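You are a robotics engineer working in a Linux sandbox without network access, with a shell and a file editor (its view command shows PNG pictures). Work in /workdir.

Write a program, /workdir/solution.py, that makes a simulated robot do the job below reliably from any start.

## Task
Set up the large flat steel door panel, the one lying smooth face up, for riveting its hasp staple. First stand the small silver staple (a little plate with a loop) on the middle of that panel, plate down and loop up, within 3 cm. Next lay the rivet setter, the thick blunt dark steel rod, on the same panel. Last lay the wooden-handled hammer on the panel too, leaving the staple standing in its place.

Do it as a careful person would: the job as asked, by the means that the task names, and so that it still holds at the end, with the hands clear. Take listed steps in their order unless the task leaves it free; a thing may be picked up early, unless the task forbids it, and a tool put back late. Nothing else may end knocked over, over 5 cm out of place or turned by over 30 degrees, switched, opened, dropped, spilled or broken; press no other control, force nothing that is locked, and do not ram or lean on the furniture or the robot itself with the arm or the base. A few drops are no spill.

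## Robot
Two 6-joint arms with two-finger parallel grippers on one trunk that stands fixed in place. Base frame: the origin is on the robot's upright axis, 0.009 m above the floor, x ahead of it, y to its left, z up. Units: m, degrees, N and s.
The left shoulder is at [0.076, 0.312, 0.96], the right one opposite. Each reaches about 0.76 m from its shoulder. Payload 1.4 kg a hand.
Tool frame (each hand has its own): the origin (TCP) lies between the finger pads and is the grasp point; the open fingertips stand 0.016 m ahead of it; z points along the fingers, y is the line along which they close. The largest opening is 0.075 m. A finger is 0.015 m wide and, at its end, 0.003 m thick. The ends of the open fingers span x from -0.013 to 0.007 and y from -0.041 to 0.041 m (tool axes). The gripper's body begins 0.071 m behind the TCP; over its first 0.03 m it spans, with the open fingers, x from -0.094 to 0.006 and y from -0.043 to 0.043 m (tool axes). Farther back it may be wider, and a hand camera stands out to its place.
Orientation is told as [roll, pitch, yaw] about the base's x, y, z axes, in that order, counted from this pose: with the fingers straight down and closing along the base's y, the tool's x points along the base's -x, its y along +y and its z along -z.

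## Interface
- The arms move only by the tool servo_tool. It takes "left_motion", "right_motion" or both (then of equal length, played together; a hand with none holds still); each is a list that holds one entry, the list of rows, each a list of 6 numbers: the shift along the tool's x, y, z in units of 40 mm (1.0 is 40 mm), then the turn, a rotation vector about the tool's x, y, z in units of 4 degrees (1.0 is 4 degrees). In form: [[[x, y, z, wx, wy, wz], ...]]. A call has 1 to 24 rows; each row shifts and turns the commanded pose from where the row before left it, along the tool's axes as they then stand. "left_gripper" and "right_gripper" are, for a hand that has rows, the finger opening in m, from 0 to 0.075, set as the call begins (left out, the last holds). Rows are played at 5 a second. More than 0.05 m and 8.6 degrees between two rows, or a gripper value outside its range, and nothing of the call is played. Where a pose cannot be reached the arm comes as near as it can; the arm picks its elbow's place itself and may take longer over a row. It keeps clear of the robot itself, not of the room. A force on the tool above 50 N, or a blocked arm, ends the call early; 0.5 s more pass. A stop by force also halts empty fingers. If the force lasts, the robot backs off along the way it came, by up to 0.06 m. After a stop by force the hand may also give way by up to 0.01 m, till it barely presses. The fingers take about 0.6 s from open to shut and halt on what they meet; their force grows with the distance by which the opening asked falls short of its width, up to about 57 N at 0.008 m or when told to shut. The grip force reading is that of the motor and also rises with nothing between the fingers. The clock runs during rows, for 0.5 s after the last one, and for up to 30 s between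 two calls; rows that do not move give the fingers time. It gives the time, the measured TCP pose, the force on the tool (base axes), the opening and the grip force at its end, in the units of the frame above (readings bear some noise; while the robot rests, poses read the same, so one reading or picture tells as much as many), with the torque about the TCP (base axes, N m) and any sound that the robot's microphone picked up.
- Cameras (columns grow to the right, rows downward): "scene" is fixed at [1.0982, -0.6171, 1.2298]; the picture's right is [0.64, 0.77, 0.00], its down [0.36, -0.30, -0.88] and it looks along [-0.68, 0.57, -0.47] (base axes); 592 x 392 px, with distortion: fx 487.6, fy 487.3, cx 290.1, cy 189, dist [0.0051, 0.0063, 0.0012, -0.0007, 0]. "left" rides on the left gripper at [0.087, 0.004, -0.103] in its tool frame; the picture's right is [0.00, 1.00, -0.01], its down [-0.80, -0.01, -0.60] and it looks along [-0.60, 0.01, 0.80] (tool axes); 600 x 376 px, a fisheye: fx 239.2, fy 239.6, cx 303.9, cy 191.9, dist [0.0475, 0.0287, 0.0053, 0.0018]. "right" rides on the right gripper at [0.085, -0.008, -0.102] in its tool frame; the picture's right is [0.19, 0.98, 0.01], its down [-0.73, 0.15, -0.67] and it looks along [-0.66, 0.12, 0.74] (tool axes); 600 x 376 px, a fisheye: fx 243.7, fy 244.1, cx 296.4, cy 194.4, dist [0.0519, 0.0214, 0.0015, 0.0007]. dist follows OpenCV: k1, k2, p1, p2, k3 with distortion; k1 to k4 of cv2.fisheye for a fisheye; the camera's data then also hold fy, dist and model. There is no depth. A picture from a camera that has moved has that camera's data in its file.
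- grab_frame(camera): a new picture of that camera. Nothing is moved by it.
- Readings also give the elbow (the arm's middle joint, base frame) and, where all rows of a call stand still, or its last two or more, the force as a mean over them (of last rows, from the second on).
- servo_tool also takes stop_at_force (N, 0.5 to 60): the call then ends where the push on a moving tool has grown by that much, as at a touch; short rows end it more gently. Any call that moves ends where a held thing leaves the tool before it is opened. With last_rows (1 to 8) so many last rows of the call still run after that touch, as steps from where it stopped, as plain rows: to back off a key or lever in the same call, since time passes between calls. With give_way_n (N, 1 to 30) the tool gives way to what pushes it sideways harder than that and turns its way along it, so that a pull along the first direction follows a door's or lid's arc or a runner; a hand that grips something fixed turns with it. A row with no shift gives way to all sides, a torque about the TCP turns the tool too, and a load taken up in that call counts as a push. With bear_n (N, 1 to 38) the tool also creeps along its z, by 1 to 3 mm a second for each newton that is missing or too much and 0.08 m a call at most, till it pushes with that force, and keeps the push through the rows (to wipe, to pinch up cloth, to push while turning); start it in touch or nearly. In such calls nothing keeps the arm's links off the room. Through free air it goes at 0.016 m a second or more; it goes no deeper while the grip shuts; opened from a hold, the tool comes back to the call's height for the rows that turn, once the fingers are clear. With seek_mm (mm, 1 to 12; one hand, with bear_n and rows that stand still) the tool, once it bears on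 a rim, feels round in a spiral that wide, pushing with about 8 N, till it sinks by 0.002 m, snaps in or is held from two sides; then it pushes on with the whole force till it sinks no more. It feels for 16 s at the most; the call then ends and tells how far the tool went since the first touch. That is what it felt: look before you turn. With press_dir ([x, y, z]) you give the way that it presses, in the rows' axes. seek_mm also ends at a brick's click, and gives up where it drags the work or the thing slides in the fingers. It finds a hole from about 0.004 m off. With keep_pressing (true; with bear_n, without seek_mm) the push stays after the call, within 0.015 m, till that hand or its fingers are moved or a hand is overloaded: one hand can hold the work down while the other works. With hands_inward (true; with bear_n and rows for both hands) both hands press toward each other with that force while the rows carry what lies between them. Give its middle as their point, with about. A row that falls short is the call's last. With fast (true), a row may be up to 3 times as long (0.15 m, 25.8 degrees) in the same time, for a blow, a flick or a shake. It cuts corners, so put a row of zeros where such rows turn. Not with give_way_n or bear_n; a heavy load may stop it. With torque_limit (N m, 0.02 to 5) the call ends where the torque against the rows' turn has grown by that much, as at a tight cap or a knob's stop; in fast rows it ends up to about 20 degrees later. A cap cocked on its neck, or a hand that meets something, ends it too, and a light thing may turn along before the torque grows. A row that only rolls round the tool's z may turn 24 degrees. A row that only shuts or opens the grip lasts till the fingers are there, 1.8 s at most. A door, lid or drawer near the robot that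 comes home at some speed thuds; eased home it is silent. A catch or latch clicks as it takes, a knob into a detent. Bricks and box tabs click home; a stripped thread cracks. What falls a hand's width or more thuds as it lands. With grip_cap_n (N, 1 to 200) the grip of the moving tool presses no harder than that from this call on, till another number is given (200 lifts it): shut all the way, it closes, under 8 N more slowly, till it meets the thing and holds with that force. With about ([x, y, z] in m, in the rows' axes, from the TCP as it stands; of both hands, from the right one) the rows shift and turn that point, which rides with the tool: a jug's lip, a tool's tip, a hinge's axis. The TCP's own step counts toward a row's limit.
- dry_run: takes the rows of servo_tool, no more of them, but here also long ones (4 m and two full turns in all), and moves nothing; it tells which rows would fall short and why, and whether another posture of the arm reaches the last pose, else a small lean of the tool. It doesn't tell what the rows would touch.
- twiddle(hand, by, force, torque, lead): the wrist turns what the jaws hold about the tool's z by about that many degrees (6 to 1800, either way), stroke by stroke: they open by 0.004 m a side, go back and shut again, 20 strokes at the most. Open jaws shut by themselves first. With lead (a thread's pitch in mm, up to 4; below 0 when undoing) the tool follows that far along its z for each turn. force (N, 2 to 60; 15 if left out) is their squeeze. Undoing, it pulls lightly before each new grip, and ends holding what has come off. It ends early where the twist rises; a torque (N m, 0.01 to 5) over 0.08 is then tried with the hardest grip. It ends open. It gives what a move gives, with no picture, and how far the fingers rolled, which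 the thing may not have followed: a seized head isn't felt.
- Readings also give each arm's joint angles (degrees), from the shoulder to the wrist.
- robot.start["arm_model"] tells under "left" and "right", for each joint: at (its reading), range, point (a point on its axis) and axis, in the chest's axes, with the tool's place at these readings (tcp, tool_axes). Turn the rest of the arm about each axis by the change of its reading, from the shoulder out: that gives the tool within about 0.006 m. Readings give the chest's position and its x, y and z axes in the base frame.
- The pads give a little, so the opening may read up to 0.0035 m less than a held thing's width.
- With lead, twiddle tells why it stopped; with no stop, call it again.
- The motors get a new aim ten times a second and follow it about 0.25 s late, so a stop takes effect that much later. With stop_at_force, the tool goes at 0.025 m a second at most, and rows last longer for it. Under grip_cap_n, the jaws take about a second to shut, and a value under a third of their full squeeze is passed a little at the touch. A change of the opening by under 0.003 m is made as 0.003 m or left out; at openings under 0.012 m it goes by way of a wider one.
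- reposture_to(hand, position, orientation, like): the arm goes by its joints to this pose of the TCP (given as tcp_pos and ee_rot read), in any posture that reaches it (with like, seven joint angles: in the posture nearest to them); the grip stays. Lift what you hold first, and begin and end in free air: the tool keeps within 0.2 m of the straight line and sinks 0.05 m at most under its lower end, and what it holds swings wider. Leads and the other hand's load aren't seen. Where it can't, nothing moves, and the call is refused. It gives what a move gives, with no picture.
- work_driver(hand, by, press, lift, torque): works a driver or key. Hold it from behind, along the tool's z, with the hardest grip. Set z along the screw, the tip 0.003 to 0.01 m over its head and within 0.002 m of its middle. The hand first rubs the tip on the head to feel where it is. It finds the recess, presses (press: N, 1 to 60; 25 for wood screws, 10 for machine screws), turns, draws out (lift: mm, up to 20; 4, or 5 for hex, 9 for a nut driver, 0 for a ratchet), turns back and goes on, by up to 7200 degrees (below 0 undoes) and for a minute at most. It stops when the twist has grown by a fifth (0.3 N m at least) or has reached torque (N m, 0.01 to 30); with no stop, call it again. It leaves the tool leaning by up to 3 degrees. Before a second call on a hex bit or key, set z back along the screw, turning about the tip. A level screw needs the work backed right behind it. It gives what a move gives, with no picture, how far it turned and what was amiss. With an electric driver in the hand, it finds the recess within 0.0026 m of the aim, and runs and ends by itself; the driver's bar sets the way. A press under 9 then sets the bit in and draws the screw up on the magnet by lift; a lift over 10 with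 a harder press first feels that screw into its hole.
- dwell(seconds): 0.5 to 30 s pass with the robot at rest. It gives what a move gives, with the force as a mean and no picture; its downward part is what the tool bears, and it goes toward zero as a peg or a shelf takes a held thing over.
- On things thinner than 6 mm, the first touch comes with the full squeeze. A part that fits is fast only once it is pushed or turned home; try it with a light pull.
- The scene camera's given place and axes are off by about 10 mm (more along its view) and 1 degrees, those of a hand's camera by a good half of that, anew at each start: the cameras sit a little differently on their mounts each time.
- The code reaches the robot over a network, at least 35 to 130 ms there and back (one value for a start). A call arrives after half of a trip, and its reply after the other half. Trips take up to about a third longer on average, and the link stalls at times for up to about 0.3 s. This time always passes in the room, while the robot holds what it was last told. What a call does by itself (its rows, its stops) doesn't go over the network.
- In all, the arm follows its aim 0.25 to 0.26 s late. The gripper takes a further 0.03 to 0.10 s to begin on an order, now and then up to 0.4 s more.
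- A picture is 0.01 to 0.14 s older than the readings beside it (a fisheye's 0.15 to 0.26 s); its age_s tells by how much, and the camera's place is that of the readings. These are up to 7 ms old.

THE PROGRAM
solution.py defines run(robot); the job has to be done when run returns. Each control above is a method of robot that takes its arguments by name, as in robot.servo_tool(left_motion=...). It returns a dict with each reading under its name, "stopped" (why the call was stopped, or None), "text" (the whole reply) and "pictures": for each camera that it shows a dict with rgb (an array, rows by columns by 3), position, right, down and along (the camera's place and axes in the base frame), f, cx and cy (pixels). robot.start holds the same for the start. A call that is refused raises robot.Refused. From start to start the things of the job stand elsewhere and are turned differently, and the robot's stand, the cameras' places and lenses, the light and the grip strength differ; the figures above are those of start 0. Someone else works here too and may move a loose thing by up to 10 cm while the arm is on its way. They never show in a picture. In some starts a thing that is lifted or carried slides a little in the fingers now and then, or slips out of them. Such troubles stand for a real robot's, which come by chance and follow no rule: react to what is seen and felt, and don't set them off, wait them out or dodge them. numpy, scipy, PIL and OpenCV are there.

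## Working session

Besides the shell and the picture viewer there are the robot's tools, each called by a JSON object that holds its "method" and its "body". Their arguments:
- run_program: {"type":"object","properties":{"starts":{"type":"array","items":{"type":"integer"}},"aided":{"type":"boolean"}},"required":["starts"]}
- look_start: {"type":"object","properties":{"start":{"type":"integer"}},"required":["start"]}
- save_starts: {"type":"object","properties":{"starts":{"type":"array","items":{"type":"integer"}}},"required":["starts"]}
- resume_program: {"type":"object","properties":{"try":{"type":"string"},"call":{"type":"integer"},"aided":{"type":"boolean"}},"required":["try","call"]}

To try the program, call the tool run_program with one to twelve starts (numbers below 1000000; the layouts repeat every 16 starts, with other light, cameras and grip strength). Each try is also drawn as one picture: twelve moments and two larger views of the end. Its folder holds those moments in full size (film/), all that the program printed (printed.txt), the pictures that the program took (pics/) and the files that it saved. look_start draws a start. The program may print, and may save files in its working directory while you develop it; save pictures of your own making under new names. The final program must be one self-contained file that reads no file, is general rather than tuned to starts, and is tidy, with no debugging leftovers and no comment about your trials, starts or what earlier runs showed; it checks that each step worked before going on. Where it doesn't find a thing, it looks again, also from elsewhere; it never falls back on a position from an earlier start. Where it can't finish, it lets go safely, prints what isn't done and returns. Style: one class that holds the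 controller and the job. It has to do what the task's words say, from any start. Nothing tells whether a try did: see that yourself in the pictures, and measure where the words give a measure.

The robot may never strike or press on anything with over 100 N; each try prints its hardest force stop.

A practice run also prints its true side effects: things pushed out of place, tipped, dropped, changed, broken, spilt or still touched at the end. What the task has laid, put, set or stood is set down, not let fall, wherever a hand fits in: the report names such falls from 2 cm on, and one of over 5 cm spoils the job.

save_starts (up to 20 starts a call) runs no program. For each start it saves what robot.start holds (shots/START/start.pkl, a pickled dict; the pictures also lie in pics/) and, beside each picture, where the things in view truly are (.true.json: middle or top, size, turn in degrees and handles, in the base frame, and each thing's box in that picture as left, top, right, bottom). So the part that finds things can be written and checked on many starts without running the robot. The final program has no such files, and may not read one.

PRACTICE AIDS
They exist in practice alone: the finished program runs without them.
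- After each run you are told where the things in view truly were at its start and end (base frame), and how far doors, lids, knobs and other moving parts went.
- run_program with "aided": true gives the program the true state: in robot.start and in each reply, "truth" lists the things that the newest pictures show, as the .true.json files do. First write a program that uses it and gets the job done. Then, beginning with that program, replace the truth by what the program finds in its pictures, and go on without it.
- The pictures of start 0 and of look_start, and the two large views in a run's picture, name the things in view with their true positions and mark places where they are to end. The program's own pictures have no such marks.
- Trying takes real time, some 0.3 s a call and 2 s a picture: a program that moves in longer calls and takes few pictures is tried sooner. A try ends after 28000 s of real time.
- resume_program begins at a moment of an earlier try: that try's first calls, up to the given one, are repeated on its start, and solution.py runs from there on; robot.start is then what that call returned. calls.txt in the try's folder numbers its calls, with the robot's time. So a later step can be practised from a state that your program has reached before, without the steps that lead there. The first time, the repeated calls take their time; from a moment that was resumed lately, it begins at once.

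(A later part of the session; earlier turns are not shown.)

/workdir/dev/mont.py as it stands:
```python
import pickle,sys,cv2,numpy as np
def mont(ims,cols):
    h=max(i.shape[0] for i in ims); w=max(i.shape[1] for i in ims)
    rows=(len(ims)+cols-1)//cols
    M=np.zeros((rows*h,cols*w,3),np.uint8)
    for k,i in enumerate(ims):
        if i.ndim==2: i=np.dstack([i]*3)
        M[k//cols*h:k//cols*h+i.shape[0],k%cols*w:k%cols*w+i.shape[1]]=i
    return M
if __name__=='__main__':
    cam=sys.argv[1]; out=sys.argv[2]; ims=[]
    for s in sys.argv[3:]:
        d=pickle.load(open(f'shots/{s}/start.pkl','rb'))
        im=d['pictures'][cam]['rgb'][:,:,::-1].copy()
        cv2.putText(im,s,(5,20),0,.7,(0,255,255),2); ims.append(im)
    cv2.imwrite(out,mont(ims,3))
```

{"method": "run_program", "body": {"starts": [236,237,238,239,240,241,242,243,244,245,246,247]}}

```text
start 236: the program ran to its end; ended at 235 s after 153 calls; force stops 0; side effects: none; picture: runs/023_start236/film.png
truly, at the start (base frame, m): hasp staple middle [0.416, 0.433, 0.768], turned 17.0 degrees; steel cabinet door panel middle [0.51, 0.038, 0.773], turned -87.0 degrees; rivet snap middle [0.532, 0.369, 0.772], turned -86.0 degrees; ball-pein hammer middle [0.449, -0.343, 0.769], turned 24.0 degrees
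truly, at the end (base frame, m): hasp staple middle [0.514, 0.042, 0.799], turned -119.0 degrees; steel cabinet door panel middle [0.51, 0.038, 0.773], turned -87.0 degrees; rivet snap middle [0.541, 0.205, 0.803], turned -92.0 degrees; ball-pein hammer middle [0.505, -0.099, 0.8], turned 31.0 degrees; old punched disc middle [0.5, 0.408, 0.758], turned 11.0 degrees; old punched disc middle [0.499, 0.381, 0.758], turned -34.0 degrees; old punched disc middle [0.532, 0.4, 0.758], turned -105.0 degrees; punched disc middle [0.534, 0.341, 0.758], turned -45.0 degrees; punched disc middle [0.546, 0.425, 0.758], turned 5.0 degrees; black hinge middle [0.518, -0.568, 0.766], turned -48.0 degrees; hinge leaf middle [0.524, -0.562, 0.762], turned to -58.8 degrees (shut 0.0, open -180.0); hinge leaf middle [0.536, -0.551, 0.766], turned to 0.0 degrees (shut 0.0, open -180.0); old punched disc middle [0.561, 0.396, 0.758], turned -7.0 degrees; black hinge middle [0.538, -0.553, 0.764], turned -136.0 degrees; old punched disc middle [0.561, 0.451, 0.758], turned -18.0 degrees; old punched disc middle [0.564, 0.41, 0.758], turned -50.0 degrees
truly, parts that move: hinge leaf turns from 0 (shut) to -180 (open) degrees: 0 at the start, 0 to 0 on the way, 0 at the end; hinge leaf turns from 0 (shut) to -180 (open) degrees: 0 at the start, 0 to 0 on the way, 0 at the end; hinge leaf turns from 0 (shut) to -180 (open) degrees: -58.8 at the start, -58.8 to -58.8 on the way, -58.8 at the end; hinge leaf turns from 0 (shut) to -180 (open) degrees: 0 at the start, 0 to 0 on the way, 0 at the end; hinge leaf turns from 0 (shut) to -180 (open) degrees: -86.8 at the start, -86.8 to -86.8 on the way, -86.8 at the end; hinge leaf turns from 0 (shut) to -180 (open) degrees: 0 at the start, 0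 to 0 on the way, 0 at the end; hinge leaf turns from 0 (shut) to -180 (open) degrees: -14.5 at the start, -14.5 to -14.5 on the way, -14.5 at the end; hinge leaf turns from 0 (shut) to -180 (open) degrees: 0 at the start, 0 to 0 on the way, 0 at the end

start 237: the program ran to its end; ended at 207 s after 138 calls; force stops 0; side effects: none; picture: runs/023_start237/film.png
truly, at the start (base frame, m): hasp staple middle [0.507, 0.421, 0.746], turned -39.0 degrees; steel cabinet door panel middle [0.524, 0.047, 0.751], turned -85.0 degrees; rivet snap middle [0.563, 0.366, 0.749], turned -87.0 degrees; ball-pein hammer middle [0.502, -0.335, 0.747], turned 11.0 degrees; small tin middle [0.412, 0.797, 0.764], turned -87.0 degrees
truly, at the end (base frame, m): hasp staple middle [0.532, 0.058, 0.776], turned -118.0 degrees; steel cabinet door panel middle [0.524, 0.047, 0.751], turned -85.0 degrees; rivet snap middle [0.567, 0.216, 0.779], turned -89.0 degrees; ball-pein hammer middle [0.53, -0.056, 0.777], turned -25.0 degrees; punched disc middle [0.526, 0.348, 0.736], turned 49.0 degrees; old punched disc middle [0.539, 0.352, 0.736], turned -10.0 degrees; old punched disc middle [0.55, 0.404, 0.736], turned -72.0 degrees; old punched disc middle [0.576, 0.34, 0.736], turned -16.0 degrees; punched disc middle [0.574, 0.332, 0.736], turned -26.0 degrees; black hinge middle [0.56, -0.549, 0.744], turned -47.0 degrees; old punched disc middle [0.592, 0.392, 0.736], turned -6.0 degrees; old punched disc middle [0.591, 0.446, 0.736], turned -18.0 degrees; old punched disc middle [0.594, 0.406, 0.736], turned -50.0 degrees; punched disc middle [0.596, 0.429, 0.736], turned -56.0 degrees; punched disc middle [0.596, 0.419, 0.736], turned -44.0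 degrees; hinge leaf middle [0.577, -0.534, 0.742], turned to 0.0 degrees (shut 0.0, open -180.0)
truly, parts that move: hinge leaf turns from 0 (shut) to -180 (open) degrees: 0 at the start, 0 to 0 on the way, 0 at the end; hinge leaf turns from 0 (shut) to -180 (open) degrees: 0 at the start, 0 to 0 on the way, 0 at the end; hinge leaf turns from 0 (shut) to -180 (open) degrees: -58.4 at the start, -58.4 to -58.4 on the way, -58.4 at the end; hinge leaf turns from 0 (shut) to -180 (open) degrees: -87.1 at the start, -87.1 to -87.1 on the way, -87.1 at the end; hinge leaf turns from 0 (shut) to -180 (open) degrees: 0 at the start, 0 to 0 on the way, 0 at the end; hinge leaf turns from 0 (shut) to -180 (open) degrees: 0 at the start, 0 to 0 on the way, 0 at the end; hinge leaf turns from 0 (shut) to -180 (open) degrees: 0 at the start, 0 to 0 on the way, 0 at the end; hinge leaf turns from 0 (shut) to -180 (open) degrees: -18 at the start, -18 to -18 on the way, -18 at the end

start 238: the program ran to its end; ended at 265 s after 176 calls; force stops 0; side effects: none; picture: runs/023_start238/film.png
truly, at the start (base frame, m): hasp staple middle [0.351, 0.481, 0.745], turned -100.0 degrees; steel cabinet door panel middle [0.47, 0.025, 0.751], turned -87.0 degrees; rivet snap middle [0.493, 0.347, 0.749], turned -88.0 degrees; ball-pein hammer middle [0.444, -0.338, 0.747], turned 0.0 degrees; steel backing bar middle [0.548, 0.585, 0.749], turned -87.0 degrees; left drawer middle [0.486, 0.41, 0.559], slid to 0.0 (shut 0.0, open 0.308)
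truly, at the end (base frame, m): hasp staple middle [0.47, 0.03, 0.775], turned -124.0 degrees; steel cabinet door panel middle [0.47, 0.025, 0.751], turned -87.0 degrees; rivet snap middle [0.502, 0.188, 0.779], turned -92.0 degrees; ball-pein hammer middle [0.468, -0.077, 0.777], turned -28.0 degrees; old punched disc middle [0.468, 0.383, 0.736], turned 28.0 degrees; punched disc middle [0.508, 0.389, 0.736], turned -26.0 degrees; punched disc middle [0.512, 0.368, 0.736], turned -84.0 degrees; old punched disc middle [0.522, 0.426, 0.736], turned -18.0 degrees; black hinge middle [0.474, -0.562, 0.744], turned -48.0 degrees; old punched disc middle [0.521, 0.373, 0.736], turned -7.0 degrees; punched disc middle [0.526, 0.409, 0.736], turned -57.0 degrees; old punched disc middle [0.524, 0.386, 0.736], turned -51.0 degrees; punched disc middle [0.527, 0.399, 0.736], turned -45.0 degrees; punched disc middle [0.525, 0.38, 0.736], turned -29.0 degrees; hinge leaf middle [0.48, -0.557, 0.74], turned to -58.2 degrees (shut 0.0, open -180.0); punched disc middle [0.528, 0.439, 0.736], turned -49.0 degrees
truly, parts that move: left drawer slides from 0 (shut) to 308 (open) mm: 0 at the start, 0 to 0 on the way, 0 at the end; hinge leaf turns from 0 (shut) to -180 (open) degrees: 0 at the start, 0 to 0 on the way, 0 at the end; hinge leaf turns from 0 (shut) to -180 (open) degrees: 0 at the start, 0 to 0 on the way, 0 at the end; hinge leaf turns from 0 (shut) to -180 (open) degrees: 0 at the start, 0 to 0 on the way, 0 at the end; hinge leaf turns from 0 (shut) to -180 (open) degrees: -58.2 at the start, -58.2 to -58.2 on the way, -58.2 at the end; hinge leaf turns from 0 (shut) to -180 (open) degrees: -87.4 at the start, -87.4 to -87.4 on the way, -87.4 at the end; hinge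 leaf turns from 0 (shut) to -180 (open) degrees: 0 at the start, 0 to 0 on the way, 0 at the end; hinge leaf turns from 0 (shut) to -180 (open) degrees: 0 at the start, 0 to 0 on the way, 0 at the end

start 239: the program ran to its end; ended at 233 s after 150 calls; force stops 0; side effects: none; picture: runs/023_start239/film.png
truly, at the start (base frame, m): hasp staple middle [0.387, 0.4, 0.816], turned -115.0 degrees; steel cabinet door panel middle [0.548, 0.001, 0.822], turned -86.0 degrees; rivet snap middle [0.563, 0.359, 0.82], turned -86.0 degrees; ball-pein hammer middle [0.522, -0.442, 0.818], turned 19.0 degrees; old punched disc middle [0.56, 0.4, 0.805], turned 19.0 degrees; old punched disc middle [0.625, 0.325, 0.805], turned 7.0 degrees; punched disc middle [0.638, 0.315, 0.805], turned -94.0 degrees; punched disc middle [0.599, 0.418, 0.805], turned -43.0 degrees; punched disc middle [0.608, 0.408, 0.805], turned -70.0 degrees; old punched disc middle [0.626, 0.387, 0.805], turned -22.0 degrees; punched disc middle [0.646, 0.346, 0.805], turned -12.0 degrees
truly, at the end (base frame, m): hasp staple middle [0.561, 0.008, 0.849], turned -122.0 degrees; steel cabinet door panel middle [0.548, 0.001, 0.822], turned -86.0 degrees; rivet snap middle [0.55, 0.183, 0.853], turned -91.0 degrees; ball-pein hammer middle [0.541, -0.115, 0.851], turned -26.0 degrees; old punched disc middle [0.533, 0.384, 0.805], turned -84.0 degrees; old punched disc middle [0.542, 0.385, 0.805], turned -105.0 degrees; old punched disc middle [0.56, 0.4, 0.805], turned 19.0 degrees; old punched disc middle [0.57, 0.411, 0.805], turned -38.0 degrees; punched disc middle [0.557, 0.33, 0.805], turned 30.0 degrees; old punched disc middle [0.593, 0.448, 0.805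], turned -17.0 degrees; old punched disc middle [0.594, 0.389, 0.805], turned -5.0 degrees; old punched disc middle [0.597, 0.404, 0.805], turned -49.0 degrees; punched disc middle [0.598, 0.429, 0.805], turned -55.0 degrees; punched disc middle [0.599, 0.418, 0.805], turned -43.0 degrees; old punched disc middle [0.602, 0.44, 0.805], turned -44.0 degrees; punched disc middle [0.599, 0.463, 0.805], turned -47.0 degrees
truly, parts that move: hinge leaf turns from 0 (shut) to -180 (open) degrees: 0 at the start, 0 to 0 on the way, 0 at the end; hinge leaf turns from 0 (shut) to -180 (open) degrees: 0 at the start, 0 to 0 on the way, 0 at the end; hinge leaf turns from 0 (shut) to -180 (open) degrees: -87.3 at the start, -87.3 to -87.3 on the way, -87.3 at the end; hinge leaf turns from 0 (shut) to -180 (open) degrees: -17.4 at the start, -17.4 to -17.4 on the way, -17.4 at the end; hinge leaf turns from 0 (shut) to -180 (open) degrees: 0 at the start, 0 to 0 on the way, 0 at the end; hinge leaf turns from 0 (shut) to -180 (open) degrees: 0 at the start, 0 to 0 on the way, 0 at the end; hinge leaf turns from 0 (shut) to -180 (open) degrees: 0 at the start, 0 to 0 on the way, 0 at the end; hinge leaf turns from 0 (shut) to -180 (open) degrees: 0 at the start, 0 to 0 on the way, 0 at the end

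start 240: the program ran to its end; ended at 228 s after 147 calls; force stops 0; side effects: none; picture: runs/023_start240/film.png
truly, at the start (base frame, m): hasp staple middle [0.474, 0.322, 0.723], turned -60.0 degrees; steel cabinet door panel middle [0.539, 0.013, 0.728], turned -90.0 degrees; rivet snap middle [0.577, 0.332, 0.727], turned -90.0 degrees; ball-pein hammer middle [0.475, -0.412, 0.724], turned 4.0 degrees; old punched disc middle [0.588, 0.378, 0.714], turned -137.0 degrees; old punched disc middle [0.642, 0.29, 0.714], turned 3.0 degrees; punched disc middle [0.625, 0.362, 0.714], turned -80.0 degrees; punched disc middle [0.613, 0.381, 0.714], turned -48.0 degrees; punched disc middle [0.62, 0.372, 0.714], turned 106.0 degrees; punched disc middle [0.656, 0.307, 0.714], turned -16.0 degrees; punched disc middle [0.613, 0.391, 0.714], turned -59.0 degrees; punched disc middle [0.64, 0.362, 0.714], turned -19.0 degrees; old punched disc middle [0.638, 0.375, 0.714], turned -87.0 degrees; punched disc middle [0.655, 0.346, 0.714], turned -14.0 degrees; old punched disc middle [0.66, 0.337, 0.714], turned -74.0 degrees; old punched disc middle [0.655, 0.356, 0.714], turned -57.0 degrees
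truly, at the end (base frame, m): hasp staple middle [0.542, 0.015, 0.753], turned -121.0 degrees; steel cabinet door panel middle [0.539, 0.014, 0.728], turned -90.0 degrees; rivet snap middle [0.567, 0.154, 0.756], turned -95.0 degrees; ball-pein hammer middle [0.533, -0.087, 0.754], turned -31.0 degrees; old punched disc middle [0.542, 0.364, 0.714], turned -11.0 degrees; black hinge middle [0.516, -0.57, 0.721], turned -50.0 degrees; hinge leaf middle [0.522, -0.565, 0.717], turned to -58.5 degrees (shut 0.0, open -180.0); hinge leaf middle [0.534, -0.555, 0.719], turned to 0.0 degrees (shut 0.0, open -180.0); black hinge middle [0.536, -0.556, 0.717], turned -139.0 degrees; old punched disc middle [0.549, 0.32, 0.714], turned -57.0 degrees; black hinge middle [0.552, -0.547, 0.717], turned -137.0 degrees; black hinge middle [0.564, -0.533, 0.719], turned -148.0 degrees; hinge leaf middle [0.561, -0.554, 0.723], turned to 0.0 degrees (shut 0.0, open -180.0); black hinge middle [0.535, -0.597, 0.72], turned -33.0 degrees; hinge leaf middle [0.538, -0.593, 0.714], turned to -53.9 degrees (shut 0.0, open -180.0); hinge leaf middle [0.578, -0.537, 0.723], turned to -87.0 degrees (shut 0.0, open -180.0)
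truly, parts that move: hinge leaf turns from 0 (shut) to -180 (open) degrees: 0 at the start, 0 to 0 on the way, 0 at the end; hinge leaf turns from 0 (shut) to -180 (open) degrees: 0 at the start, 0 to 0 on the way, 0 at the end; hinge leaf turns from 0 (shut) to -180 (open) degrees: -87 at the start, -87 to -87 on the way, -87 at the end; hinge leaf turns from 0 (shut) to -180 (open) degrees: -58.5 at the start, -58.5 to -58.5 on the way, -58.5 at the end; hinge leaf turns from 0 (shut) to -180 (open) degrees: 0 at the start, 0 to 0 on the way, 0 at the end; hinge leaf turns from 0 (shut) to -180 (open) degrees: 0 at the start, 0 to 0 on the way, 0 at the end; hinge leaf turns from 0 (shut) to -180 (open) degrees: 0 at the start, 0 to 0 on the way, 0 at the end; hinge leaf turns from 0 (shut) to -180 (open) degrees: -16.6 at the start, -16.6 to -16.6 on the way, -16.6 at the end

start 241: the program ran to its end; ended at 223 s after 148 calls; force stops 0; side effects: none; picture: runs/023_start241/film.png
truly, at the start (base frame, m): hasp staple middle [0.395, 0.29, 0.758], turned -41.0 degrees; steel cabinet door panel middle [0.539, 0.014, 0.763], turned -86.0 degrees; rivet snap middle [0.555, 0.342, 0.762], turned -86.0 degrees; ball-pein hammer middle [0.513, -0.389, 0.76], turned 75.0 degrees
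truly, at the end (base frame, m): hasp staple middle [0.547, 0.015, 0.788], turned -120.0 degrees; steel cabinet door panel middle [0.539, 0.014, 0.763], turned -86.0 degrees; rivet snap middle [0.557, 0.181, 0.792], turned -90.0 degrees; ball-pein hammer middle [0.538, -0.127, 0.79], turned 34.0 degrees; old punched disc middle [0.534, 0.378, 0.748], turned -30.0 degrees; punched disc middle [0.545, 0.376, 0.748], turned -74.0 degrees; old punched disc middle [0.538, 0.345, 0.748], turned -37.0 degrees; punched disc middle [0.56, 0.388, 0.748], turned -91.0 degrees; punched disc middle [0.57, 0.377, 0.748], turned -34.0 degrees; old punched disc middle [0.552, 0.304, 0.748], turned 14.0 degrees; old punched disc middle [0.582, 0.422, 0.748], turned -17.0 degrees; punched disc middle [0.587, 0.405, 0.748], turned -55.0 degrees; punched disc middle [0.588, 0.395, 0.748], turned -44.0 degrees; punched disc middle [0.589, 0.435, 0.748], turned -48.0 degrees; old punched disc middle [0.589, 0.452, 0.748], turned -48.0 degrees; old punched disc middle [0.591, 0.415, 0.748], turned -45.0 degrees
truly, parts that move: left drawer slides from 0 (shut) to 313 (open) mm: 0 at the start, 0 to 0 on the way, 0 at the end; hinge leaf turns from 0 (shut) to -180 (open) degrees: 0 at the start, 0 to 0 on the way, 0 at the end; hinge leaf turns from 0 (shut) to -180 (open) degrees: -58.5 at the start, -58.5 to -58.5 on the way, -58.5 at the end; hinge leaf turns from 0 (shut) to -180 (open) degrees: 0 at the start, 0 to 0 on the way, 0 at the end; hinge leaf turns from 0 (shut) to -180 (open) degrees: -87.3 at the start, -87.3 to -87.3 on the way, -87.3 at the end; hinge leaf turns from 0 (shut) to -180 (open) degrees: 0 at the start, 0 to 0 on the way, 0 at the end; hinge leaf turns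 from 0 (shut) to -180 (open) degrees: 0 at the start, 0 to 0 on the way, 0 at the end; hinge leaf turns from 0 (shut) to -180 (open) degrees: -16.2 at the start, -16.2 to -16.2 on the way, -16.2 at the end

start 242: the program ran to its end; ended at 213 s after 138 calls; force stops 0; side effects: none; picture: runs/023_start242/film.png
truly, at the start (base frame, m): hasp staple middle [0.462, 0.459, 0.758], turned 67.0 degrees; steel cabinet door panel middle [0.501, 0.069, 0.763], turned -86.0 degrees; rivet snap middle [0.516, 0.398, 0.762], turned -86.0 degrees; ball-pein hammer middle [0.446, -0.291, 0.759], turned -15.0 degrees; small tin middle [0.357, 0.834, 0.776], turned -86.0 degrees
truly, at the end (base frame, m): hasp staple middle [0.501, 0.074, 0.788], turned 62.0 degrees; steel cabinet door panel middle [0.501, 0.069, 0.763], turned -86.0 degrees; rivet snap middle [0.528, 0.238, 0.792], turned -92.0 degrees; ball-pein hammer middle [0.499, -0.038, 0.79], turned -25.0 degrees; old punched disc middle [0.5, 0.389, 0.748], turned 3.0 degrees; punched disc middle [0.5, 0.378, 0.748], turned 50.0 degrees; punched disc middle [0.515, 0.371, 0.748], turned -54.0 degrees; punched disc middle [0.526, 0.418, 0.748], turned -119.0 degrees; old punched disc middle [0.527, 0.447, 0.748], turned -53.0 degrees; old punched disc middle [0.532, 0.354, 0.748], turned 23.0 degrees; punched disc middle [0.539, 0.373, 0.748], turned -88.0 degrees; punched disc middle [0.547, 0.426, 0.748], turned -16.0 degrees; old punched disc middle [0.547, 0.439, 0.748], turned -49.0 degrees; black hinge middle [0.522, -0.532, 0.756], turned -47.0 degrees; old punched disc middle [0.543, 0.48, 0.748], turned -17.0 degrees; punched disc middle [0.549, 0.452, 0.748], turned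 -43.0 degrees
truly, parts that move: hinge leaf turns from 0 (shut) to -180 (open) degrees: 0 at the start, 0 to 0 on the way, 0 at the end; hinge leaf turns from 0 (shut) to -180 (open) degrees: 0 at the start, 0 to 0 on the way, 0 at the end; hinge leaf turns from 0 (shut) to -180 (open) degrees: -58.8 at the start, -58.8 to -58.8 on the way, -58.8 at the end; hinge leaf turns from 0 (shut) to -180 (open) degrees: 0 at the start, 0 to 0 on the way, 0 at the end; hinge leaf turns from 0 (shut) to -180 (open) degrees: -14.4 at the start, -14.4 to -14.3 on the way, -14.3 at the end; hinge leaf turns from 0 (shut) to -180 (open) degrees: -86.8 at the start, -86.8 to -86.8 on the way, -86.8 at the end; hinge leaf turns from 0 (shut) to -180 (open) degrees: 0 at the start, 0 to 0 on the way, 0 at the end; hinge leaf turns from 0 (shut) to -180 (open) degrees: -17.1 at the start, -17.1 to -17.1 on the way, -17.1 at the end

start 243: the program ran to its end; ended at 226 s after 148 calls; force stops 0; side effects: none; picture: runs/023_start243/film.png
truly, at the start (base frame, m): hasp staple middle [0.321, 0.468, 0.766], turned -63.0 degrees; steel cabinet door panel middle [0.485, 0.043, 0.771], turned -86.0 degrees; rivet snap middle [0.503, 0.378, 0.77], turned -86.0 degrees; ball-pein hammer middle [0.425, -0.335, 0.767], turned -8.0 degrees; small tin middle [0.344, 0.823, 0.784], turned -86.0 degrees; punched disc middle [0.537, 0.433, 0.756], turned -44.0 degrees; steel backing bar middle [0.555, 0.628, 0.769], turned -86.0 degrees; old punched disc middle [0.57, 0.394, 0.756], turned -70.0 degrees; punched disc middle [0.583, 0.399, 0.756], turned -10.0 degrees
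truly, at the end (base frame, m): hasp staple middle [0.488, 0.044, 0.797], turned -119.0 degrees; steel cabinet door panel middle [0.485, 0.043, 0.771], turned -86.0 degrees; rivet snap middle [0.51, 0.213, 0.801], turned -91.0 degrees; ball-pein hammer middle [0.488, -0.067, 0.799], turned -26.0 degrees; old punched disc middle [0.49, 0.361, 0.756], turned 33.0 degrees; punched disc middle [0.515, 0.418, 0.756], turned -77.0 degrees; punched disc middle [0.514, 0.359, 0.756], turned -64.0 degrees; old punched disc middle [0.507, 0.331, 0.756], turned -47.0 degrees; old punched disc middle [0.532, 0.406, 0.756], turned -6.0 degrees; old punched disc middle [0.524, 0.345, 0.756], turned -84.0 degrees; old punched disc middle [0.535, 0.42, 0.756], turned -50.0 degrees; old punched disc middle [0.531, 0.461, 0.756], turned -17.0 degrees; punched disc middle [0.537, 0.433, 0.756], turned -44.0 degrees; punched disc middle [0.536, 0.443, 0.756], turned -56.0 degrees; black hinge middle [0.503, -0.569, 0.764], turned -47.0 degrees; old punched disc middle [0.539, 0.453, 0.756], turned -45.0 degrees
truly, parts that move: left drawer slides from 0 (shut) to 320 (open) mm: 0 at the start, 0 to 0 on the way, 0 at the end; hinge leaf turns from 0 (shut) to -180 (open) degrees: 0 at the start, 0 to 0 on the way, 0 at the end; hinge leaf turns from 0 (shut) to -180 (open) degrees: 0 at the start, 0 to 0 on the way, 0 at the end; hinge leaf turns from 0 (shut) to -180 (open) degrees: 0 at the start, 0 to 0 on the way, 0 at the end; hinge leaf turns from 0 (shut) to -180 (open) degrees: -58.2 at the start, -58.2 to -58.2 on the way, -58.2 at the end; hinge leaf turns from 0 (shut) to -180 (open) degrees: -87.1 at the start, -87.1 to -87.1 on the way, -87.1 at the end; hinge leaf turns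 from 0 (shut) to -180 (open) degrees: 0 at the start, 0 to 0 on the way, 0 at the end; hinge leaf turns from 0 (shut) to -180 (open) degrees: -17.1 at the start, -17.1 to -17.1 on the way, -17.1 at the end

start 244: the program ran to its end; ended at 240 s after 151 calls; force stops 0; side effects: none; picture: runs/023_start244/film.png
truly, at the start (base frame, m): hasp staple middle [0.352, 0.37, 0.751], turned -35.0 degrees; steel cabinet door panel middle [0.495, 0.003, 0.756], turned -83.0 degrees; rivet snap middle [0.494, 0.331, 0.755], turned -83.0 degrees; ball-pein hammer middle [0.452, -0.324, 0.753], turned -7.0 degrees; old punched disc middle [0.475, 0.364, 0.742], turned -70.0 degrees; old punched disc middle [0.537, 0.315, 0.742], turned -10.0 degrees; old punched disc middle [0.558, 0.323, 0.742], turned 32.0 degrees; old punched disc middle [0.538, 0.357, 0.742], turned -45.0 degrees; old punched disc middle [0.588, 0.288, 0.742], turned -120.0 degrees; punched disc middle [0.539, 0.368, 0.742], turned -73.0 degrees; punched disc middle [0.524, 0.386, 0.742], turned -41.0 degrees; punched disc middle [0.533, 0.378, 0.742], turned -67.0 degrees; old punched disc middle [0.55, 0.358, 0.742], turned -19.0 degrees; old punched disc middle [0.588, 0.304, 0.742], turned -88.0 degrees; punched disc middle [0.579, 0.325, 0.742], turned 7.0 degrees; old punched disc middle [0.54, 0.384, 0.742], turned -7.0 degrees
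truly, at the end (base frame, m): hasp staple middle [0.494, 0.007, 0.782], turned -122.0 degrees; steel cabinet door panel middle [0.495, 0.003, 0.756], turned -83.0 degrees; rivet snap middle [0.503, 0.166, 0.786], turned -88.0 degrees; ball-pein hammer middle [0.502, -0.095, 0.783], turned -22.0 degrees; old punched disc middle [0.475, 0.364, 0.742], turned -70.0 degrees; punched disc middle [0.484, 0.38, 0.742], turned -23.0 degrees; old punched disc middle [0.496, 0.411, 0.742], turned -40.0 degrees; old punched disc middle [0.462, 0.309, 0.742], turned -62.0 degrees; old punched disc middle [0.517, 0.413, 0.742], turned -14.0 degrees; old punched disc middle [0.522, 0.443, 0.742], turned 135.0 degrees; punched disc middle [0.523, 0.427, 0.742], turned -45.0 degrees; punched disc middle [0.523, 0.396, 0.742], turned -52.0 degrees; old punched disc middle [0.526, 0.406, 0.742], turned -42.0 degrees; punched disc middle [0.524, 0.386, 0.742], turned -41.0 degrees; old punched disc middle [0.523, 0.373, 0.742], turned -46.0 degrees; punched disc middle [0.53, 0.437, 0.742], turned 5.0 degrees
truly, parts that move: hinge leaf turns from 0 (shut) to -180 (open) degrees: -86.9 at the start, -86.9 to -86.9 on the way, -86.9 at the end; hinge leaf turns from 0 (shut) to -180 (open) degrees: 0 at the start, 0 to 0 on the way, 0 at the end; hinge leaf turns from 0 (shut) to -180 (open) degrees: 0 at the start, 0 to 0 on the way, 0 at the end; hinge leaf turns from 0 (shut) to -180 (open) degrees: 0 at the start, 0 to 0 on the way, 0 at the end; hinge leaf turns from 0 (shut) to -180 (open) degrees: -18.3 at the start, -18.3 to -18.3 on the way, -18.3 at the end; hinge leaf turns from 0 (shut) to -180 (open) degrees: 0 at the start, 0 to 0 on the way, 0 at the end; hinge leaf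 turns from 0 (shut) to -180 (open) degrees: 0 at the start, 0 to 0 on the way, 0 at the end; hinge leaf turns from 0 (shut) to -180 (open) degrees: -13.9 at the start, -13.9 to -13.9 on the way, -13.9 at the end

start 245: the program ran to its end; ended at 680 s after 457 calls; force stops 0; side effects: none; picture: runs/023_start245/film.png
truly, at the start (base frame, m): hasp staple middle [0.514, 0.408, 0.809], turned 96.0 degrees; steel cabinet door panel middle [0.532, -0.075, 0.814], turned -102.0 degrees; rivet snap middle [0.604, 0.308, 0.813], turned -91.0 degrees; ball-pein hammer middle [0.477, -0.495, 0.81], turned 17.0 degrees; small tin middle [0.471, 0.792, 0.829], turned -91.0 degrees
truly, at the end (base frame, m): hasp staple middle [0.538, -0.078, 0.842], turned 53.0 degrees; steel cabinet door panel middle [0.532, -0.075, 0.814], turned -102.0 degrees; rivet snap middle [0.604, 0.308, 0.813], turned -91.0 degrees; ball-pein hammer middle [0.477, -0.495, 0.81], turned 17.0 degrees; black hinge middle [0.529, -0.697, 0.807], turned -51.0 degrees; hinge leaf middle [0.55, -0.681, 0.806], turned to 0.0 degrees (shut 0.0, open -180.0); hinge leaf middle [0.537, -0.691, 0.802], turned to -58.8 degrees (shut 0.0, open -180.0); black hinge middle [0.552, -0.682, 0.804], turned -140.0 degrees; hinge leaf middle [0.568, -0.673, 0.81], turned to 0.0 degrees (shut 0.0, open -180.0); black hinge middle [0.571, -0.673, 0.808], turned -138.0 degrees; black hinge middle [0.584, -0.657, 0.805], turned -152.0 degrees; hinge leaf middle [0.586, -0.66, 0.801], turned to -13.9 degrees (shut 0.0, open -180.0); black hinge middle [0.581, -0.678, 0.814], turned -21.0 degrees; hinge leaf middle [0.58, -0.682, 0.814], turned to 0.0 degrees (shut 0.0, open -180.0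); black hinge middle [0.593, -0.656, 0.799], turned -152.0 degrees; hinge leaf middle [0.597, -0.662, 0.809], turned to -86.9 degrees (shut 0.0, open -180.0)
truly, parts that move: hinge leaf turns from 0 (shut) to -180 (open) degrees: 0 at the start, 0 to 0 on the way, 0 at the end; hinge leaf turns from 0 (shut) to -180 (open) degrees: -58.8 at the start, -58.8 to -58.8 on the way, -58.8 at the end; hinge leaf turns from 0 (shut) to -180 (open) degrees: 0 at the start, 0 to 0 on the way, 0 at the end; hinge leaf turns from 0 (shut) to -180 (open) degrees: 0 at the start, 0 to 0 on the way, 0 at the end; hinge leaf turns from 0 (shut) to -180 (open) degrees: -13.9 at the start, -13.9 to -13.9 on the way, -13.9 at the end; hinge leaf turns from 0 (shut) to -180 (open) degrees: -86.9 at the start, -86.9 to -86.9 on the way, -86.9 at the end; hinge leaf turns from 0 (shut) to -180 (open) degrees: 0 at the start, 0 to 0 on the way, 0 at the end; hinge leaf turns from 0 (shut) to -180 (open) degrees: 0 at the start, 0 to 0 on the way, 0 at the end
Not done: placing the setter, hammer on the panel, as the setter did not get to its place.

start 246: the program ran to its end; ended at 277 s after 183 calls; force stops 0; side effects: none; picture: runs/023_start246/film.png
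truly, at the start (base frame, m): hasp staple middle [0.492, 0.263, 0.837], turned 174.0 degrees; steel cabinet door panel middle [0.652, -0.042, 0.843], turned -85.0 degrees; rivet snap middle [0.665, 0.319, 0.841], turned -85.0 degrees; ball-pein hammer middle [0.598, -0.436, 0.839], turned 11.0 degrees; tape measure middle [0.526, 0.275, 0.638], turned -85.0 degrees; left drawer middle [0.6, 0.385, 0.627], slid to 0.0551 (shut 0.0, open 0.345); pliers middle [0.521, 0.514, 0.613], turned -77.0 degrees; steel backing bar middle [0.717, 0.589, 0.841], turned -85.0 degrees
truly, at the end (base frame, m): 
truly, parts that move: left drawer slides from 0 (shut) to 345 (open) mm: 55.1 at the start, 55.1 to 55.1 on the way, 55.1 at the end; hinge leaf turns from 0 (shut) to -180 (open) degrees: 0 at the start, 0 to 0 on the way, 0 at the end; hinge leaf turns from 0 (shut) to -180 (open) degrees: -57.9 at the start, -57.9 to -57.9 on the way, -57.9 at the end; hinge leaf turns from 0 (shut) to -180 (open) degrees: -86 at the start, -86 to -86 on the way, -86 at the end; hinge leaf turns from 0 (shut) to -180 (open) degrees: 0 at the start, 0 to 0 on the way, 0 at the end; hinge leaf turns from 0 (shut) to -180 (open) degrees: -53.9 at the start, -53.9 to -53.9 on the way, -53.9 at the end; hinge leaf turns from 0 (shut) to -180 (open) degrees: 0 at the start, 0 to 0 on the way, 0 at the end; hinge leaf turns from 0 (shut) to -180 (open) degrees: 0 at the start, 0 to 0 on the way, 0 at the end

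start 247: the program ran to its end; ended at 207 s after 137 calls; force stops 0; side effects: none; picture: runs/023_start247/film.png
truly, at the start (base frame, m): hasp staple middle [0.417, 0.46, 0.771], turned -25.0 degrees; steel cabinet door panel middle [0.528, 0.039, 0.777], turned -84.0 degrees; rivet snap middle [0.531, 0.375, 0.775], turned -84.0 degrees; ball-pein hammer middle [0.385, -0.327, 0.77], turned 7.0 degrees; small tin middle [0.352, 0.813, 0.79], turned -84.0 degrees; punched disc middle [0.562, 0.431, 0.761], turned -41.0 degrees; steel backing bar middle [0.571, 0.627, 0.774], turned -84.0 degrees; punched disc middle [0.593, 0.414, 0.761], turned 167.0 degrees; old punched disc middle [0.597, 0.393, 0.761], turned -67.0 degrees
truly, at the end (base frame, m): hasp staple middle [0.529, 0.046, 0.802], turned -118.0 degrees; steel cabinet door panel middle [0.528, 0.039, 0.777], turned -84.0 degrees; rivet snap middle [0.548, 0.21, 0.806], turned -88.0 degrees; ball-pein hammer middle [0.456, -0.022, 0.804], turned -71.0 degrees; old punched disc middle [0.511, 0.353, 0.761], turned 39.0 degrees; punched disc middle [0.538, 0.436, 0.761], turned 32.0 degrees; old punched disc middle [0.536, 0.377, 0.761], turned -68.0 degrees; old punched disc middle [0.538, 0.34, 0.761], turned -1.0 degrees; old punched disc middle [0.555, 0.459, 0.761], turned -15.0 degrees; old punched disc middle [0.561, 0.418, 0.761], turned -47.0 degrees; punched disc middle [0.561, 0.442, 0.761], turned -53.0 degrees; punched disc middle [0.562, 0.431, 0.761], turned -41.0 degrees; punched disc middle [0.561, 0.473, 0.761], turned -45.0 degrees; old punched disc middle [0.564, 0.452, 0.761], turned -42.0 degrees; old punched disc middle [0.56, 0.49, 0.761],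 turned -46.0 degrees; old punched disc middle [0.569, 0.392, 0.761], turned -4.0 degrees
truly, parts that move: hinge leaf turns from 0 (shut) to -180 (open) degrees: 0 at the start, 0 to 0 on the way, 0 at the end; hinge leaf turns from 0 (shut) to -180 (open) degrees: 0 at the start, 0 to 0 on the way, 0 at the end; hinge leaf turns from 0 (shut) to -180 (open) degrees: -58.7 at the start, -58.7 to -58.7 on the way, -58.7 at the end; hinge leaf turns from 0 (shut) to -180 (open) degrees: 0 at the start, 0 to 0 on the way, 0 at the end; hinge leaf turns from 0 (shut) to -180 (open) degrees: -87 at the start, -87 to -87 on the way, -87 at the end; hinge leaf turns from 0 (shut) to -180 (open) degrees: 0 at the start, 0 to 0 on the way, 0 at the end; hinge leaf turns from 0 (shut) to -180 (open) degrees: -17.5 at the start, -17.5 to -17.5 on the way, -17.5 at the end; hinge leaf turns from 0 (shut) to -180 (open) degrees: -14.1 at the start, -14.1 to -14.1 on the way, -14.1 at the end
```

```bash
cd /workdir; grep -E "LOCATED|PLAN|TAKEN|LOST|!!|settled|shift|ASTRAY|leads" runs/023_start245/trace.txt | cut -c1-220 | head -70; echo; grep -E "LOCATED|TAKEN|LOST|!!|ASTRAY" runs/023_start246/trace.txt | cut -c1-200
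```

```text
  21.4   leads hammer [ 0.599 -0.463  0.801] yaw 18 L 0.45 | hammer [ 0.316 -0.679  0.801] yaw 102 L 0.31 | hammer [0.333 0.484 0.801] yaw 92 L 0.30
  31.6 LOCATED hammer [ 0.601 -0.464  0.801] yaw 19 L 0.57  mid 0.389 margin -0.240
  31.6 PLAN hammer right cost 3.9 rise 0.053 [  0.565  -0.476   0.821   0.    -38.     19.   ] [  0.568  -0.198   0.852   0.    -38.     17.764] gap 0.017
  35.6   leads setter [ 0.324 -0.654  0.802] yaw 93 L 0.29
  51.8   leads 
  64.4   leads setter [ 0.325 -0.625  0.803] yaw 87 L 0.30 | setter [ 0.226 -0.324  0.803] yaw 71 L 0.28
  87.6   leads 
  96.9   leads 
 109.3   leads setter [ 0.329 -0.363  0.802] yaw 88 L 0.32 | setter [ 0.224 -0.323  0.802] yaw 68 L 0.29 | setter [ 0.327 -0.625  0.802] yaw 86 L 0.29
 129.6 LOCATED setter [ 0.181 -0.219  0.801] yaw 82 L 0.35  mid 0.385 margin -0.155
 129.6 PLAN setter right cost 1.5 rise 0.046 [ 0.18  -0.222  0.822  0.    -8.    81.563] [ 0.409 -0.24   0.853  0.    -8.    78.088] gap 0.091
 147.8   leads staple [0.519 0.402 0.802] yaw 8 L 0.50 | staple [ 0.338 -0.319  0.802] yaw 158 L 0.36 | staple [ 0.546 -0.732  0.802] yaw 60 L 0.35
 156.2 LOCATED staple [0.519 0.404 0.801] yaw 8 L 0.89  mid 0.484 margin -0.228
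 156.2 PLAN staple left cost 1.1 rise 0.046 [  0.512   0.403   0.824   0.    -32.      7.5  ] [  0.528  -0.07    0.856   0.    -32.    -38.32 ] gap 0.063
 165.2 LOCATED staple [0.519 0.403 0.802] yaw 8 L 0.88  mid 0.483 margin -0.227
 165.2 PLAN staple left cost 1.1 rise 0.046 [  0.511   0.402   0.825   0.    -32.      7.5  ] [  0.526  -0.069   0.856   0.    -32.    -38.399] gap 0.063
 167.8     shift None shows True steep 0.66 staple [0.518 0.405 0.802] yaw 38 L 0.17
 167.8       NOT TAKEN off [ 1.2 -0.8 46.5  0.3  0.7  0.1] lag [ 0.9 -0.5 -2.6] w 0.0258 load 0.0 F 4
 176.3 LOCATED staple [0.571 0.475 0.801] yaw 0 L 0.78  mid 0.557 margin -0.309
 176.3 PLAN staple left cost 1.5 rise 0.046 [  0.562   0.475   0.823   0.    -44.     -0.   ] [  0.526  -0.07    0.854   0.    -44.    -38.447] gap 0.032
 179.3     shift [-3.2  0.6  0. ] shows True steep 0.63 staple [0.567 0.476 0.801] yaw 0 L 0.84
 182.2       settled4 off [-0.4  0.1 -1.4  0.2  0.1 -0.3] lag [ 1.  -0.3  6.1] w 0.026 load 0.0 F 3
 184.4       settled3 off [ 0.5  0.1 -1.6  0.1  0.  -0.2] lag [2.1 0.2 7.6] w 0.026 load 0.0 F 3
 185.5       settled2 off [ 0.5 -0.2  0.8 -0.3  0.2  0.3] lag [2.5 0.1 8.5] w 0.026 load 0.0 F 2
 187.1       TAKEN off [ 1.  -0.4  0.  -0.2  0.1  0.2] lag [ 0.5 -0.2  0.4] w 0.0011 load 0.0 F 0
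 227.8 LOCATED staple [ 0.539 -0.083  0.832] yaw 142 L 0.67 IN PLACE mid 0.004 margin 0.142
 251.5   leads setter [ 0.335 -0.36   0.801] yaw 93 L 0.32 | setter [0.351 0.315 0.801] yaw 93 L 0.30
 261.6 LOCATED setter [ 0.182 -0.214  0.801] yaw 82 L 0.41  mid 0.383 margin -0.155
 261.6 PLAN setter right cost 1.5 rise 0.046 [ 0.181 -0.217  0.822  0.    -8.    81.562] [ 0.409 -0.24   0.853  0.    -8.    78.003] gap 0.091
 269.2 !! stopped in row 3 (right hand): the arm was blocked (arm near the robot's body); the commanded pose is now the measured one []
 269.2     shift None shows True steep 0.89 setter [ 0.178 -0.213  0.801] yaw 79 L 0.11
 269.2       NOT TAKEN off [-1.2 -0.7 73.4 -0.1  0.1 -0.2] lag [0. 0. 0.] w 0.0521 load 0.0 F 2
 296.4   leads setter [ 0.325 -0.65   0.801] yaw 90 L 0.28
 303.7 LOCATED setter [ 0.174 -0.188  0.801] yaw 90 L 0.42  mid 0.382 margin -0.172
 303.7 PLAN setter left cost 1.9 rise 0.046 [  0.174  -0.184   0.821   0.    -11.    -90.   ] [  0.467   0.03    0.853   0.    -11.    -87.285] gap 0.107
 313.5 !! stopped in row 3 (left hand): the arm was blocked (arm near the robot's body); the commanded pose is now the measured one []
 313.5     shift None shows True steep 0.85 setter [ 0.162 -0.188  0.801] yaw 98 L 0.07
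 313.5       NOT TAKEN off [ 1.7  3.5 63.8 -0.2  0.2  0.5] lag [0. 0. 0.] w 0.0521 load 0.0 F 3
 346.9   leads setter [ 0.326 -0.652  0.8  ] yaw 93 L 0.30
 356.4 LOCATED setter [ 0.197 -0.191  0.8  ] yaw 93 L 0.41  mid 0.362 margin -0.151
 356.4 PLAN setter right cost 1.5 rise 0.046 [ 0.197 -0.194  0.821  0.    -8.    92.812] [ 0.41  -0.238  0.853  0.    -8.    92.814] gap 0.091
 366.0 !! None []
 366.0     shift None shows True steep 0.88 setter [ 0.185 -0.195  0.8  ] yaw 101 L 0.14
 366.0       NOT TAKEN off [-0.7 -1.9 62.3  0.3  0.4 -0.1] lag [-0.8 -1.5 -2.9] w 0.0521 load 0.0 F 2
 393.6   leads setter [ 0.324 -0.648  0.8  ] yaw 93 L 0.28
 401.0 LOCATED setter [ 0.194 -0.191  0.8  ] yaw 92 L 0.41  mid 0.364 margin -0.153
 401.0 PLAN setter right cost 1.9 rise 0.046 [  0.194  -0.195   0.821   0.    -20.     91.875] [  0.41   -0.24    0.853   0.    -20.     92.855] gap 0.081
 410.2     shift None shows True steep 0.78 setter [ 0.182 -0.199  0.8  ] yaw 95 L 0.11
 411.9 !! None []
 413.7 !! None []
 413.7       settled4 off [ 1.4 -0.  17.1 -0.4 -0.1  0. ] lag [ 0.2 -0.1  0. ] w 0.0515 load 0.0 F 1
 415.2 !! None []
 415.2       settled3 off [ 2.2  0.2 32.2 -0.5 -0.2  0. ] lag [1.  0.1 0.1] w 0.0515 load 0.0 F 1
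 416.7 !! None []
 416.7       settled2 off [ 0.9 -0.  44.  -0.3 -0.1  0. ] lag [-0.3 -0.1 -1. ] w 0.0515 load 0.0 F 2
 417.7       NOT TAKEN off [ 0.9 -0.3 44.  -0.3 -0.   0. ] lag [ 0.  -0.3 -0.1] w 0.0515 load 0.0 F 1
 446.8   leads setter [ 0.325 -0.65   0.8  ] yaw 90 L 0.29
 456.3 LOCATED setter [ 0.195 -0.193  0.8  ] yaw 92 L 0.41  mid 0.364 margin -0.152
 456.3 PLAN setter left cost 2.0 rise 0.046 [  0.195  -0.187   0.821   0.    -29.    -88.125] [  0.434  -0.12    0.852   0.    -29.    -87.156] gap 0.069
 466.5     shift None shows True steep 0.70 setter [ 0.206 -0.205  0.8  ] yaw 86 L 0.04
 468.2 !! None []
 470.0 !! None []
 470.0       settled4 off [ 2.8 -1.7 23.1  0.2 -0.7  0.6] lag [0.5 0.1 0.9] w 0.0521 load 0.0 F 1
 472.0 !! None []
 472.0       settled3 off [ 2.5 -2.2 27.7  0.3 -1.   0.2] lag [ 0.3 -0.3  0.5] w 0.0521 load 0.0 F 1
 473.7 !! None []
 473.7       settled2 off [ 2.3 -1.9 38.8  0.4 -1.   0.2] lag [0.1 0.6 0. ] w 0.0521 load 0.0 F 3
 474.7       NOT TAKEN off [ 2.2 -1.9 38.6  0.3 -1.   0.2] lag [-0.1  0.  -0.2] w 0.0521 load 0.0 F 1
 507.9   leads setter [ 0.325 -0.65   0.8  ] yaw 90 L 0.30
 515.4 LOCATED setter [ 0.175 -0.169  0.8  ] yaw 88 L 0.45  mid 0.377 margin -0.175

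  31.5 LOCATED hammer [ 0.712 -0.404  0.833] yaw 12 L 0.47  mid 0.373 margin -0.145
  45.1 LOCATED setter [0.657 0.321 0.834] yaw 0 L 0.52  mid 0.359 margin -0.099
  53.8 LOCATED staple [0.481 0.266 0.833] yaw 82 L 0.80  mid 0.349 margin -0.072
  61.2 LOCATED staple [0.485 0.267 0.833] yaw 82 L 0.83  mid 0.347 margin -0.072
  67.7       NOT TAKEN off [ 0.7  0.7 56.5 -0.5  0.4  0.3] lag [1.2 0.3 5.8] w 0.0259 load 0.0 F 1
  78.2 LOCATED staple [0.525 0.312 0.833] yaw 98 L 0.88  mid 0.374 margin -0.113
  93.0       TAKEN off [-0.1 -0.4  0.  -0.   0.1  0.3] lag [ 0.  -0.5  0.9] w 0.0012 load 0.0 F 1
 132.7 LOCATED staple [ 0.653 -0.049  0.863] yaw 150 L 0.57 IN PLACE mid 0.010 margin 0.140
 140.4 LOCATED setter [0.66  0.32  0.831] yaw -3 L 0.46  mid 0.360 margin -0.100
 157.0       TAKEN off [-0.8 -0.7  0.   0.   0.  -0.3] lag [ 0.1 -1.   0.7] w 0.0264 load 0.0 F 7
 159.1 !! stopped in row 8 (left hand): the held thing left the tool; the commanded pose is now the measured one []
 159.1       LOST off [13.6  1.2 19.8  0.7 -4.5 -0.7] lag [0. 0. 0.] w 0.0 load 2.8 F 3
 164.5 LOCATED setter [0.656 0.344 0.83 ] yaw 8 L 0.61  mid 0.383 margin -0.121
 178.8       TAKEN off [ 0.3  0.1  0.  -0.  -0.1  0.1] lag [0.6 0.2 0.6] w 0.0269 load 0.0 F 6
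 201.0 LOCATED setter [0.638 0.139 0.862] yaw 3 L 0.46 IN PLACE mid 0.180 margin 0.082
 208.2 LOCATED hammer [ 0.717 -0.408  0.83 ] yaw 10 L 0.48  mid 0.375 margin -0.146
 221.6       TAKEN off [ 0.5  0.3  0.   0.4  0.2 -0.3] lag [0.  0.3 0.5] w 0.0259 load 0.0 F 8
 253.8 LOCATED hammer [ 0.78  -0.188  0.861] yaw 18 L 0.41 IN PLACE mid 0.197 margin 0.025
 256.5 LOCATED staple [ 0.657 -0.048  0.861] yaw 142 L 0.54 IN PLACE mid 0.011 margin 0.138
 264.7 LOCATED setter [0.625 0.149 0.861] yaw 0 L 0.49 IN PLACE mid 0.190 margin 0.070
 272.5 LOCATED hammer [ 0.777 -0.19   0.861] yaw 18 L 0.40 IN PLACE mid 0.197 margin 0.023
```

```bash
cd /workdir; sed -n 1,75p runs/023_start245/trace.txt | grep -E "look|seen" | cut -c1-170 | grep -v hammer | head -48; cd dev; python3 show.py 023_start245 0 4 5 6 7 10
```

```text
  13.9    look 4 left S gain 78  panel [   0.537   -0.083    0.832 -102.114    1.132]
  17.4    look 5 right S gain 112  panel [   0.536   -0.08     0.832 -102.176    1.126]
  19.3    look 6 left S gain 66  panel [   0.536   -0.081    0.832 -102.167    1.126]
  21.4    look 7 right S gain 96  panel [   0.536   -0.08     0.832 -102.218    1.125]
  31.6    look 8 right ha_close0 gain 30  panel [   0.536   -0.079    0.833 -102.236    1.125]
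  35.6    look 9 right rehearse gain 45  panel [   0.535   -0.079    0.834 -101.962    1.124]
  35.6     seen 4 setter [0.347 0.356 0.802] yaw 77 L 0.25 | setter [0.351 0.313 0.802] yaw 93 L 0.23
  35.6     seen 5 setter [ 0.324 -0.654  0.802] yaw 93 L 0.29 | setter [ 0.602 -0.695  0.802] yaw 125 L 0.27
  35.6     seen 6 setter [0.61  0.301 0.802] yaw 170 L 0.54 | setter [0.583 0.307 0.802] yaw 167 L 0.26
  35.6     seen 7 setter [ 0.554 -0.677  0.802] yaw 43 L 0.24 | setter [ 0.668 -0.667  0.802] yaw 130 L 0.22
  41.4    look 10 right se_high0 gain 0  panel [   0.535   -0.079    0.834 -101.962    1.124]
  41.4     seen 10 setter [ 0.32  -0.672  0.802] yaw 78 L 0.31 | setter [ 0.313 -0.652  0.802] yaw 90 L 0.28
  45.0    look 11 left S gain 103  panel [   0.535   -0.08     0.833 -101.952    1.124]
  48.7    look 12 right S gain 105  panel [   0.535   -0.08     0.833 -101.856    1.124]
  50.2    look 13 left S gain 90  panel [   0.536   -0.079    0.833 -101.765    1.123]
  51.8    look 14 right S gain 85  panel [   0.535   -0.081    0.833 -102.056    1.122]
  51.8     seen 11 setter [0.336 0.268 0.802] yaw 89 L 0.33 | setter [0.328 0.344 0.802] yaw 87 L 0.30
  51.8     seen 12 setter [ 0.304 -0.175  0.818] yaw -11 tilt -26 roll 0 L 0.28 | setter [ 0.298 -0.169  0.802] yaw -6 L 0.25
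  51.8     seen 13 setter [0.605 0.303 0.802] yaw 173 L 0.41 | setter [0.631 0.299 0.802] yaw 172 L 0.21
  51.8     seen 14 setter [ 0.42  -0.334  0.802] yaw 168 L 0.23 | setter [ 0.415 -0.329  0.833] yaw 154 L 0.19
  55.8    look 15 left S gain 67  panel [   0.535   -0.08     0.833 -101.987    1.122]
  58.2    look 16 right S gain 101  panel [   0.535   -0.081    0.834 -102.042    1.122]
  61.1    look 17 left S gain 66  panel [   0.535   -0.08     0.833 -101.993    1.123]
  64.4    look 18 right S gain 85  panel [   0.534   -0.08     0.834 -102.036    1.122]
  64.4     seen 15 setter [0.607 0.302 0.803] yaw 175 L 0.39 | setter [0.579 0.307 0.803] yaw 167 L 0.31
  64.4     seen 16 setter [ 0.325 -0.625  0.803] yaw 87 L 0.30 | setter [ 0.226 -0.324  0.803] yaw 71 L 0.28
  64.4     seen 17 setter [0.34  0.627 0.803] yaw 90 L 0.34 | setter [0.341 0.426 0.803] yaw 94 L 0.28
  64.4     seen 18 setter [ 0.624 -0.664  0.803] yaw 42 L 0.20 | setter [ 0.537 -0.725  0.803] yaw 153 L 0.17
  71.5    look 19 right se_high0 gain 23  panel [   0.535   -0.079    0.834 -101.977    1.122]
  71.5     seen 19 setter [ 0.324 -0.67   0.803] yaw 85 L 0.30 | setter [ 0.323 -0.646  0.803] yaw 77 L 0.28
  74.7    look 20 right se_high0 gain 73  panel [   0.535   -0.079    0.834 -101.814    1.123]
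  74.7     seen 20 setter [ 0.171 -0.222  0.802] yaw 82 L 0.31 | setter [ 0.173 -0.238  0.802] yaw 98 L 0.29
  77.8    look 21 right se_close0 gain 38  panel [   0.536   -0.079    0.833 -101.733    1.123]
  77.8     seen 21 setter [ 0.181 -0.219  0.801] yaw 82 L 0.35 | setter [ 0.182 -0.184  0.801] yaw 95 L 0.25
  81.4    look 22 right S gain 113  panel [   0.535   -0.079    0.833 -101.949    1.123]
  83.7    look 23 left S gain 79  panel [   0.536   -0.079    0.833 -101.995    1.123]
  85.5    look 24 left S gain 64  panel [   0.535   -0.08     0.833 -102.005    1.123]
  87.6    look 25 right S gain 94  panel [   0.535   -0.079    0.833 -102.085    1.123]
  87.6     seen 22 setter [ 0.325 -0.649  0.801] yaw 93 L 0.27 | setter [ 0.604 -0.693  0.801] yaw 130 L 0.27
  87.6     seen 23 setter [0.346 0.358 0.801] yaw 78 L 0.25 | setter [0.339 0.485 0.801] yaw 3 L 0.24
  87.6     seen 24 setter [0.61  0.301 0.801] yaw 170 L 0.55 | setter [0.584 0.307 0.801] yaw 167 L 0.25
  87.6     seen 25 setter [ 0.551 -0.673  0.801] yaw 36 L 0.28 | setter [ 0.67  -0.666  0.801] yaw 133 L 0.22
  91.4    look 26 left S gain 103  panel [   0.535   -0.079    0.833 -102.002    1.123]
  93.7    look 27 right S gain 105  panel [   0.535   -0.079    0.833 -101.922    1.123]
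  95.2    look 28 left S gain 94  panel [   0.535   -0.078    0.833 -101.813    1.123]
  96.9    look 29 right S gain 86  panel [   0.535   -0.08     0.833 -102.057    1.122]
  96.9     seen 26 setter [0.337 0.271 0.801] yaw 93 L 0.31 | setter [0.601 0.298 0.801] yaw 158 L 0.26
  96.9     seen 27 setter [ 0.306 -0.175  0.817] yaw -11 tilt -26 roll 0 L 0.26 | setter [ 0.297 -0.17   0.801] yaw -6 L 0.25
```

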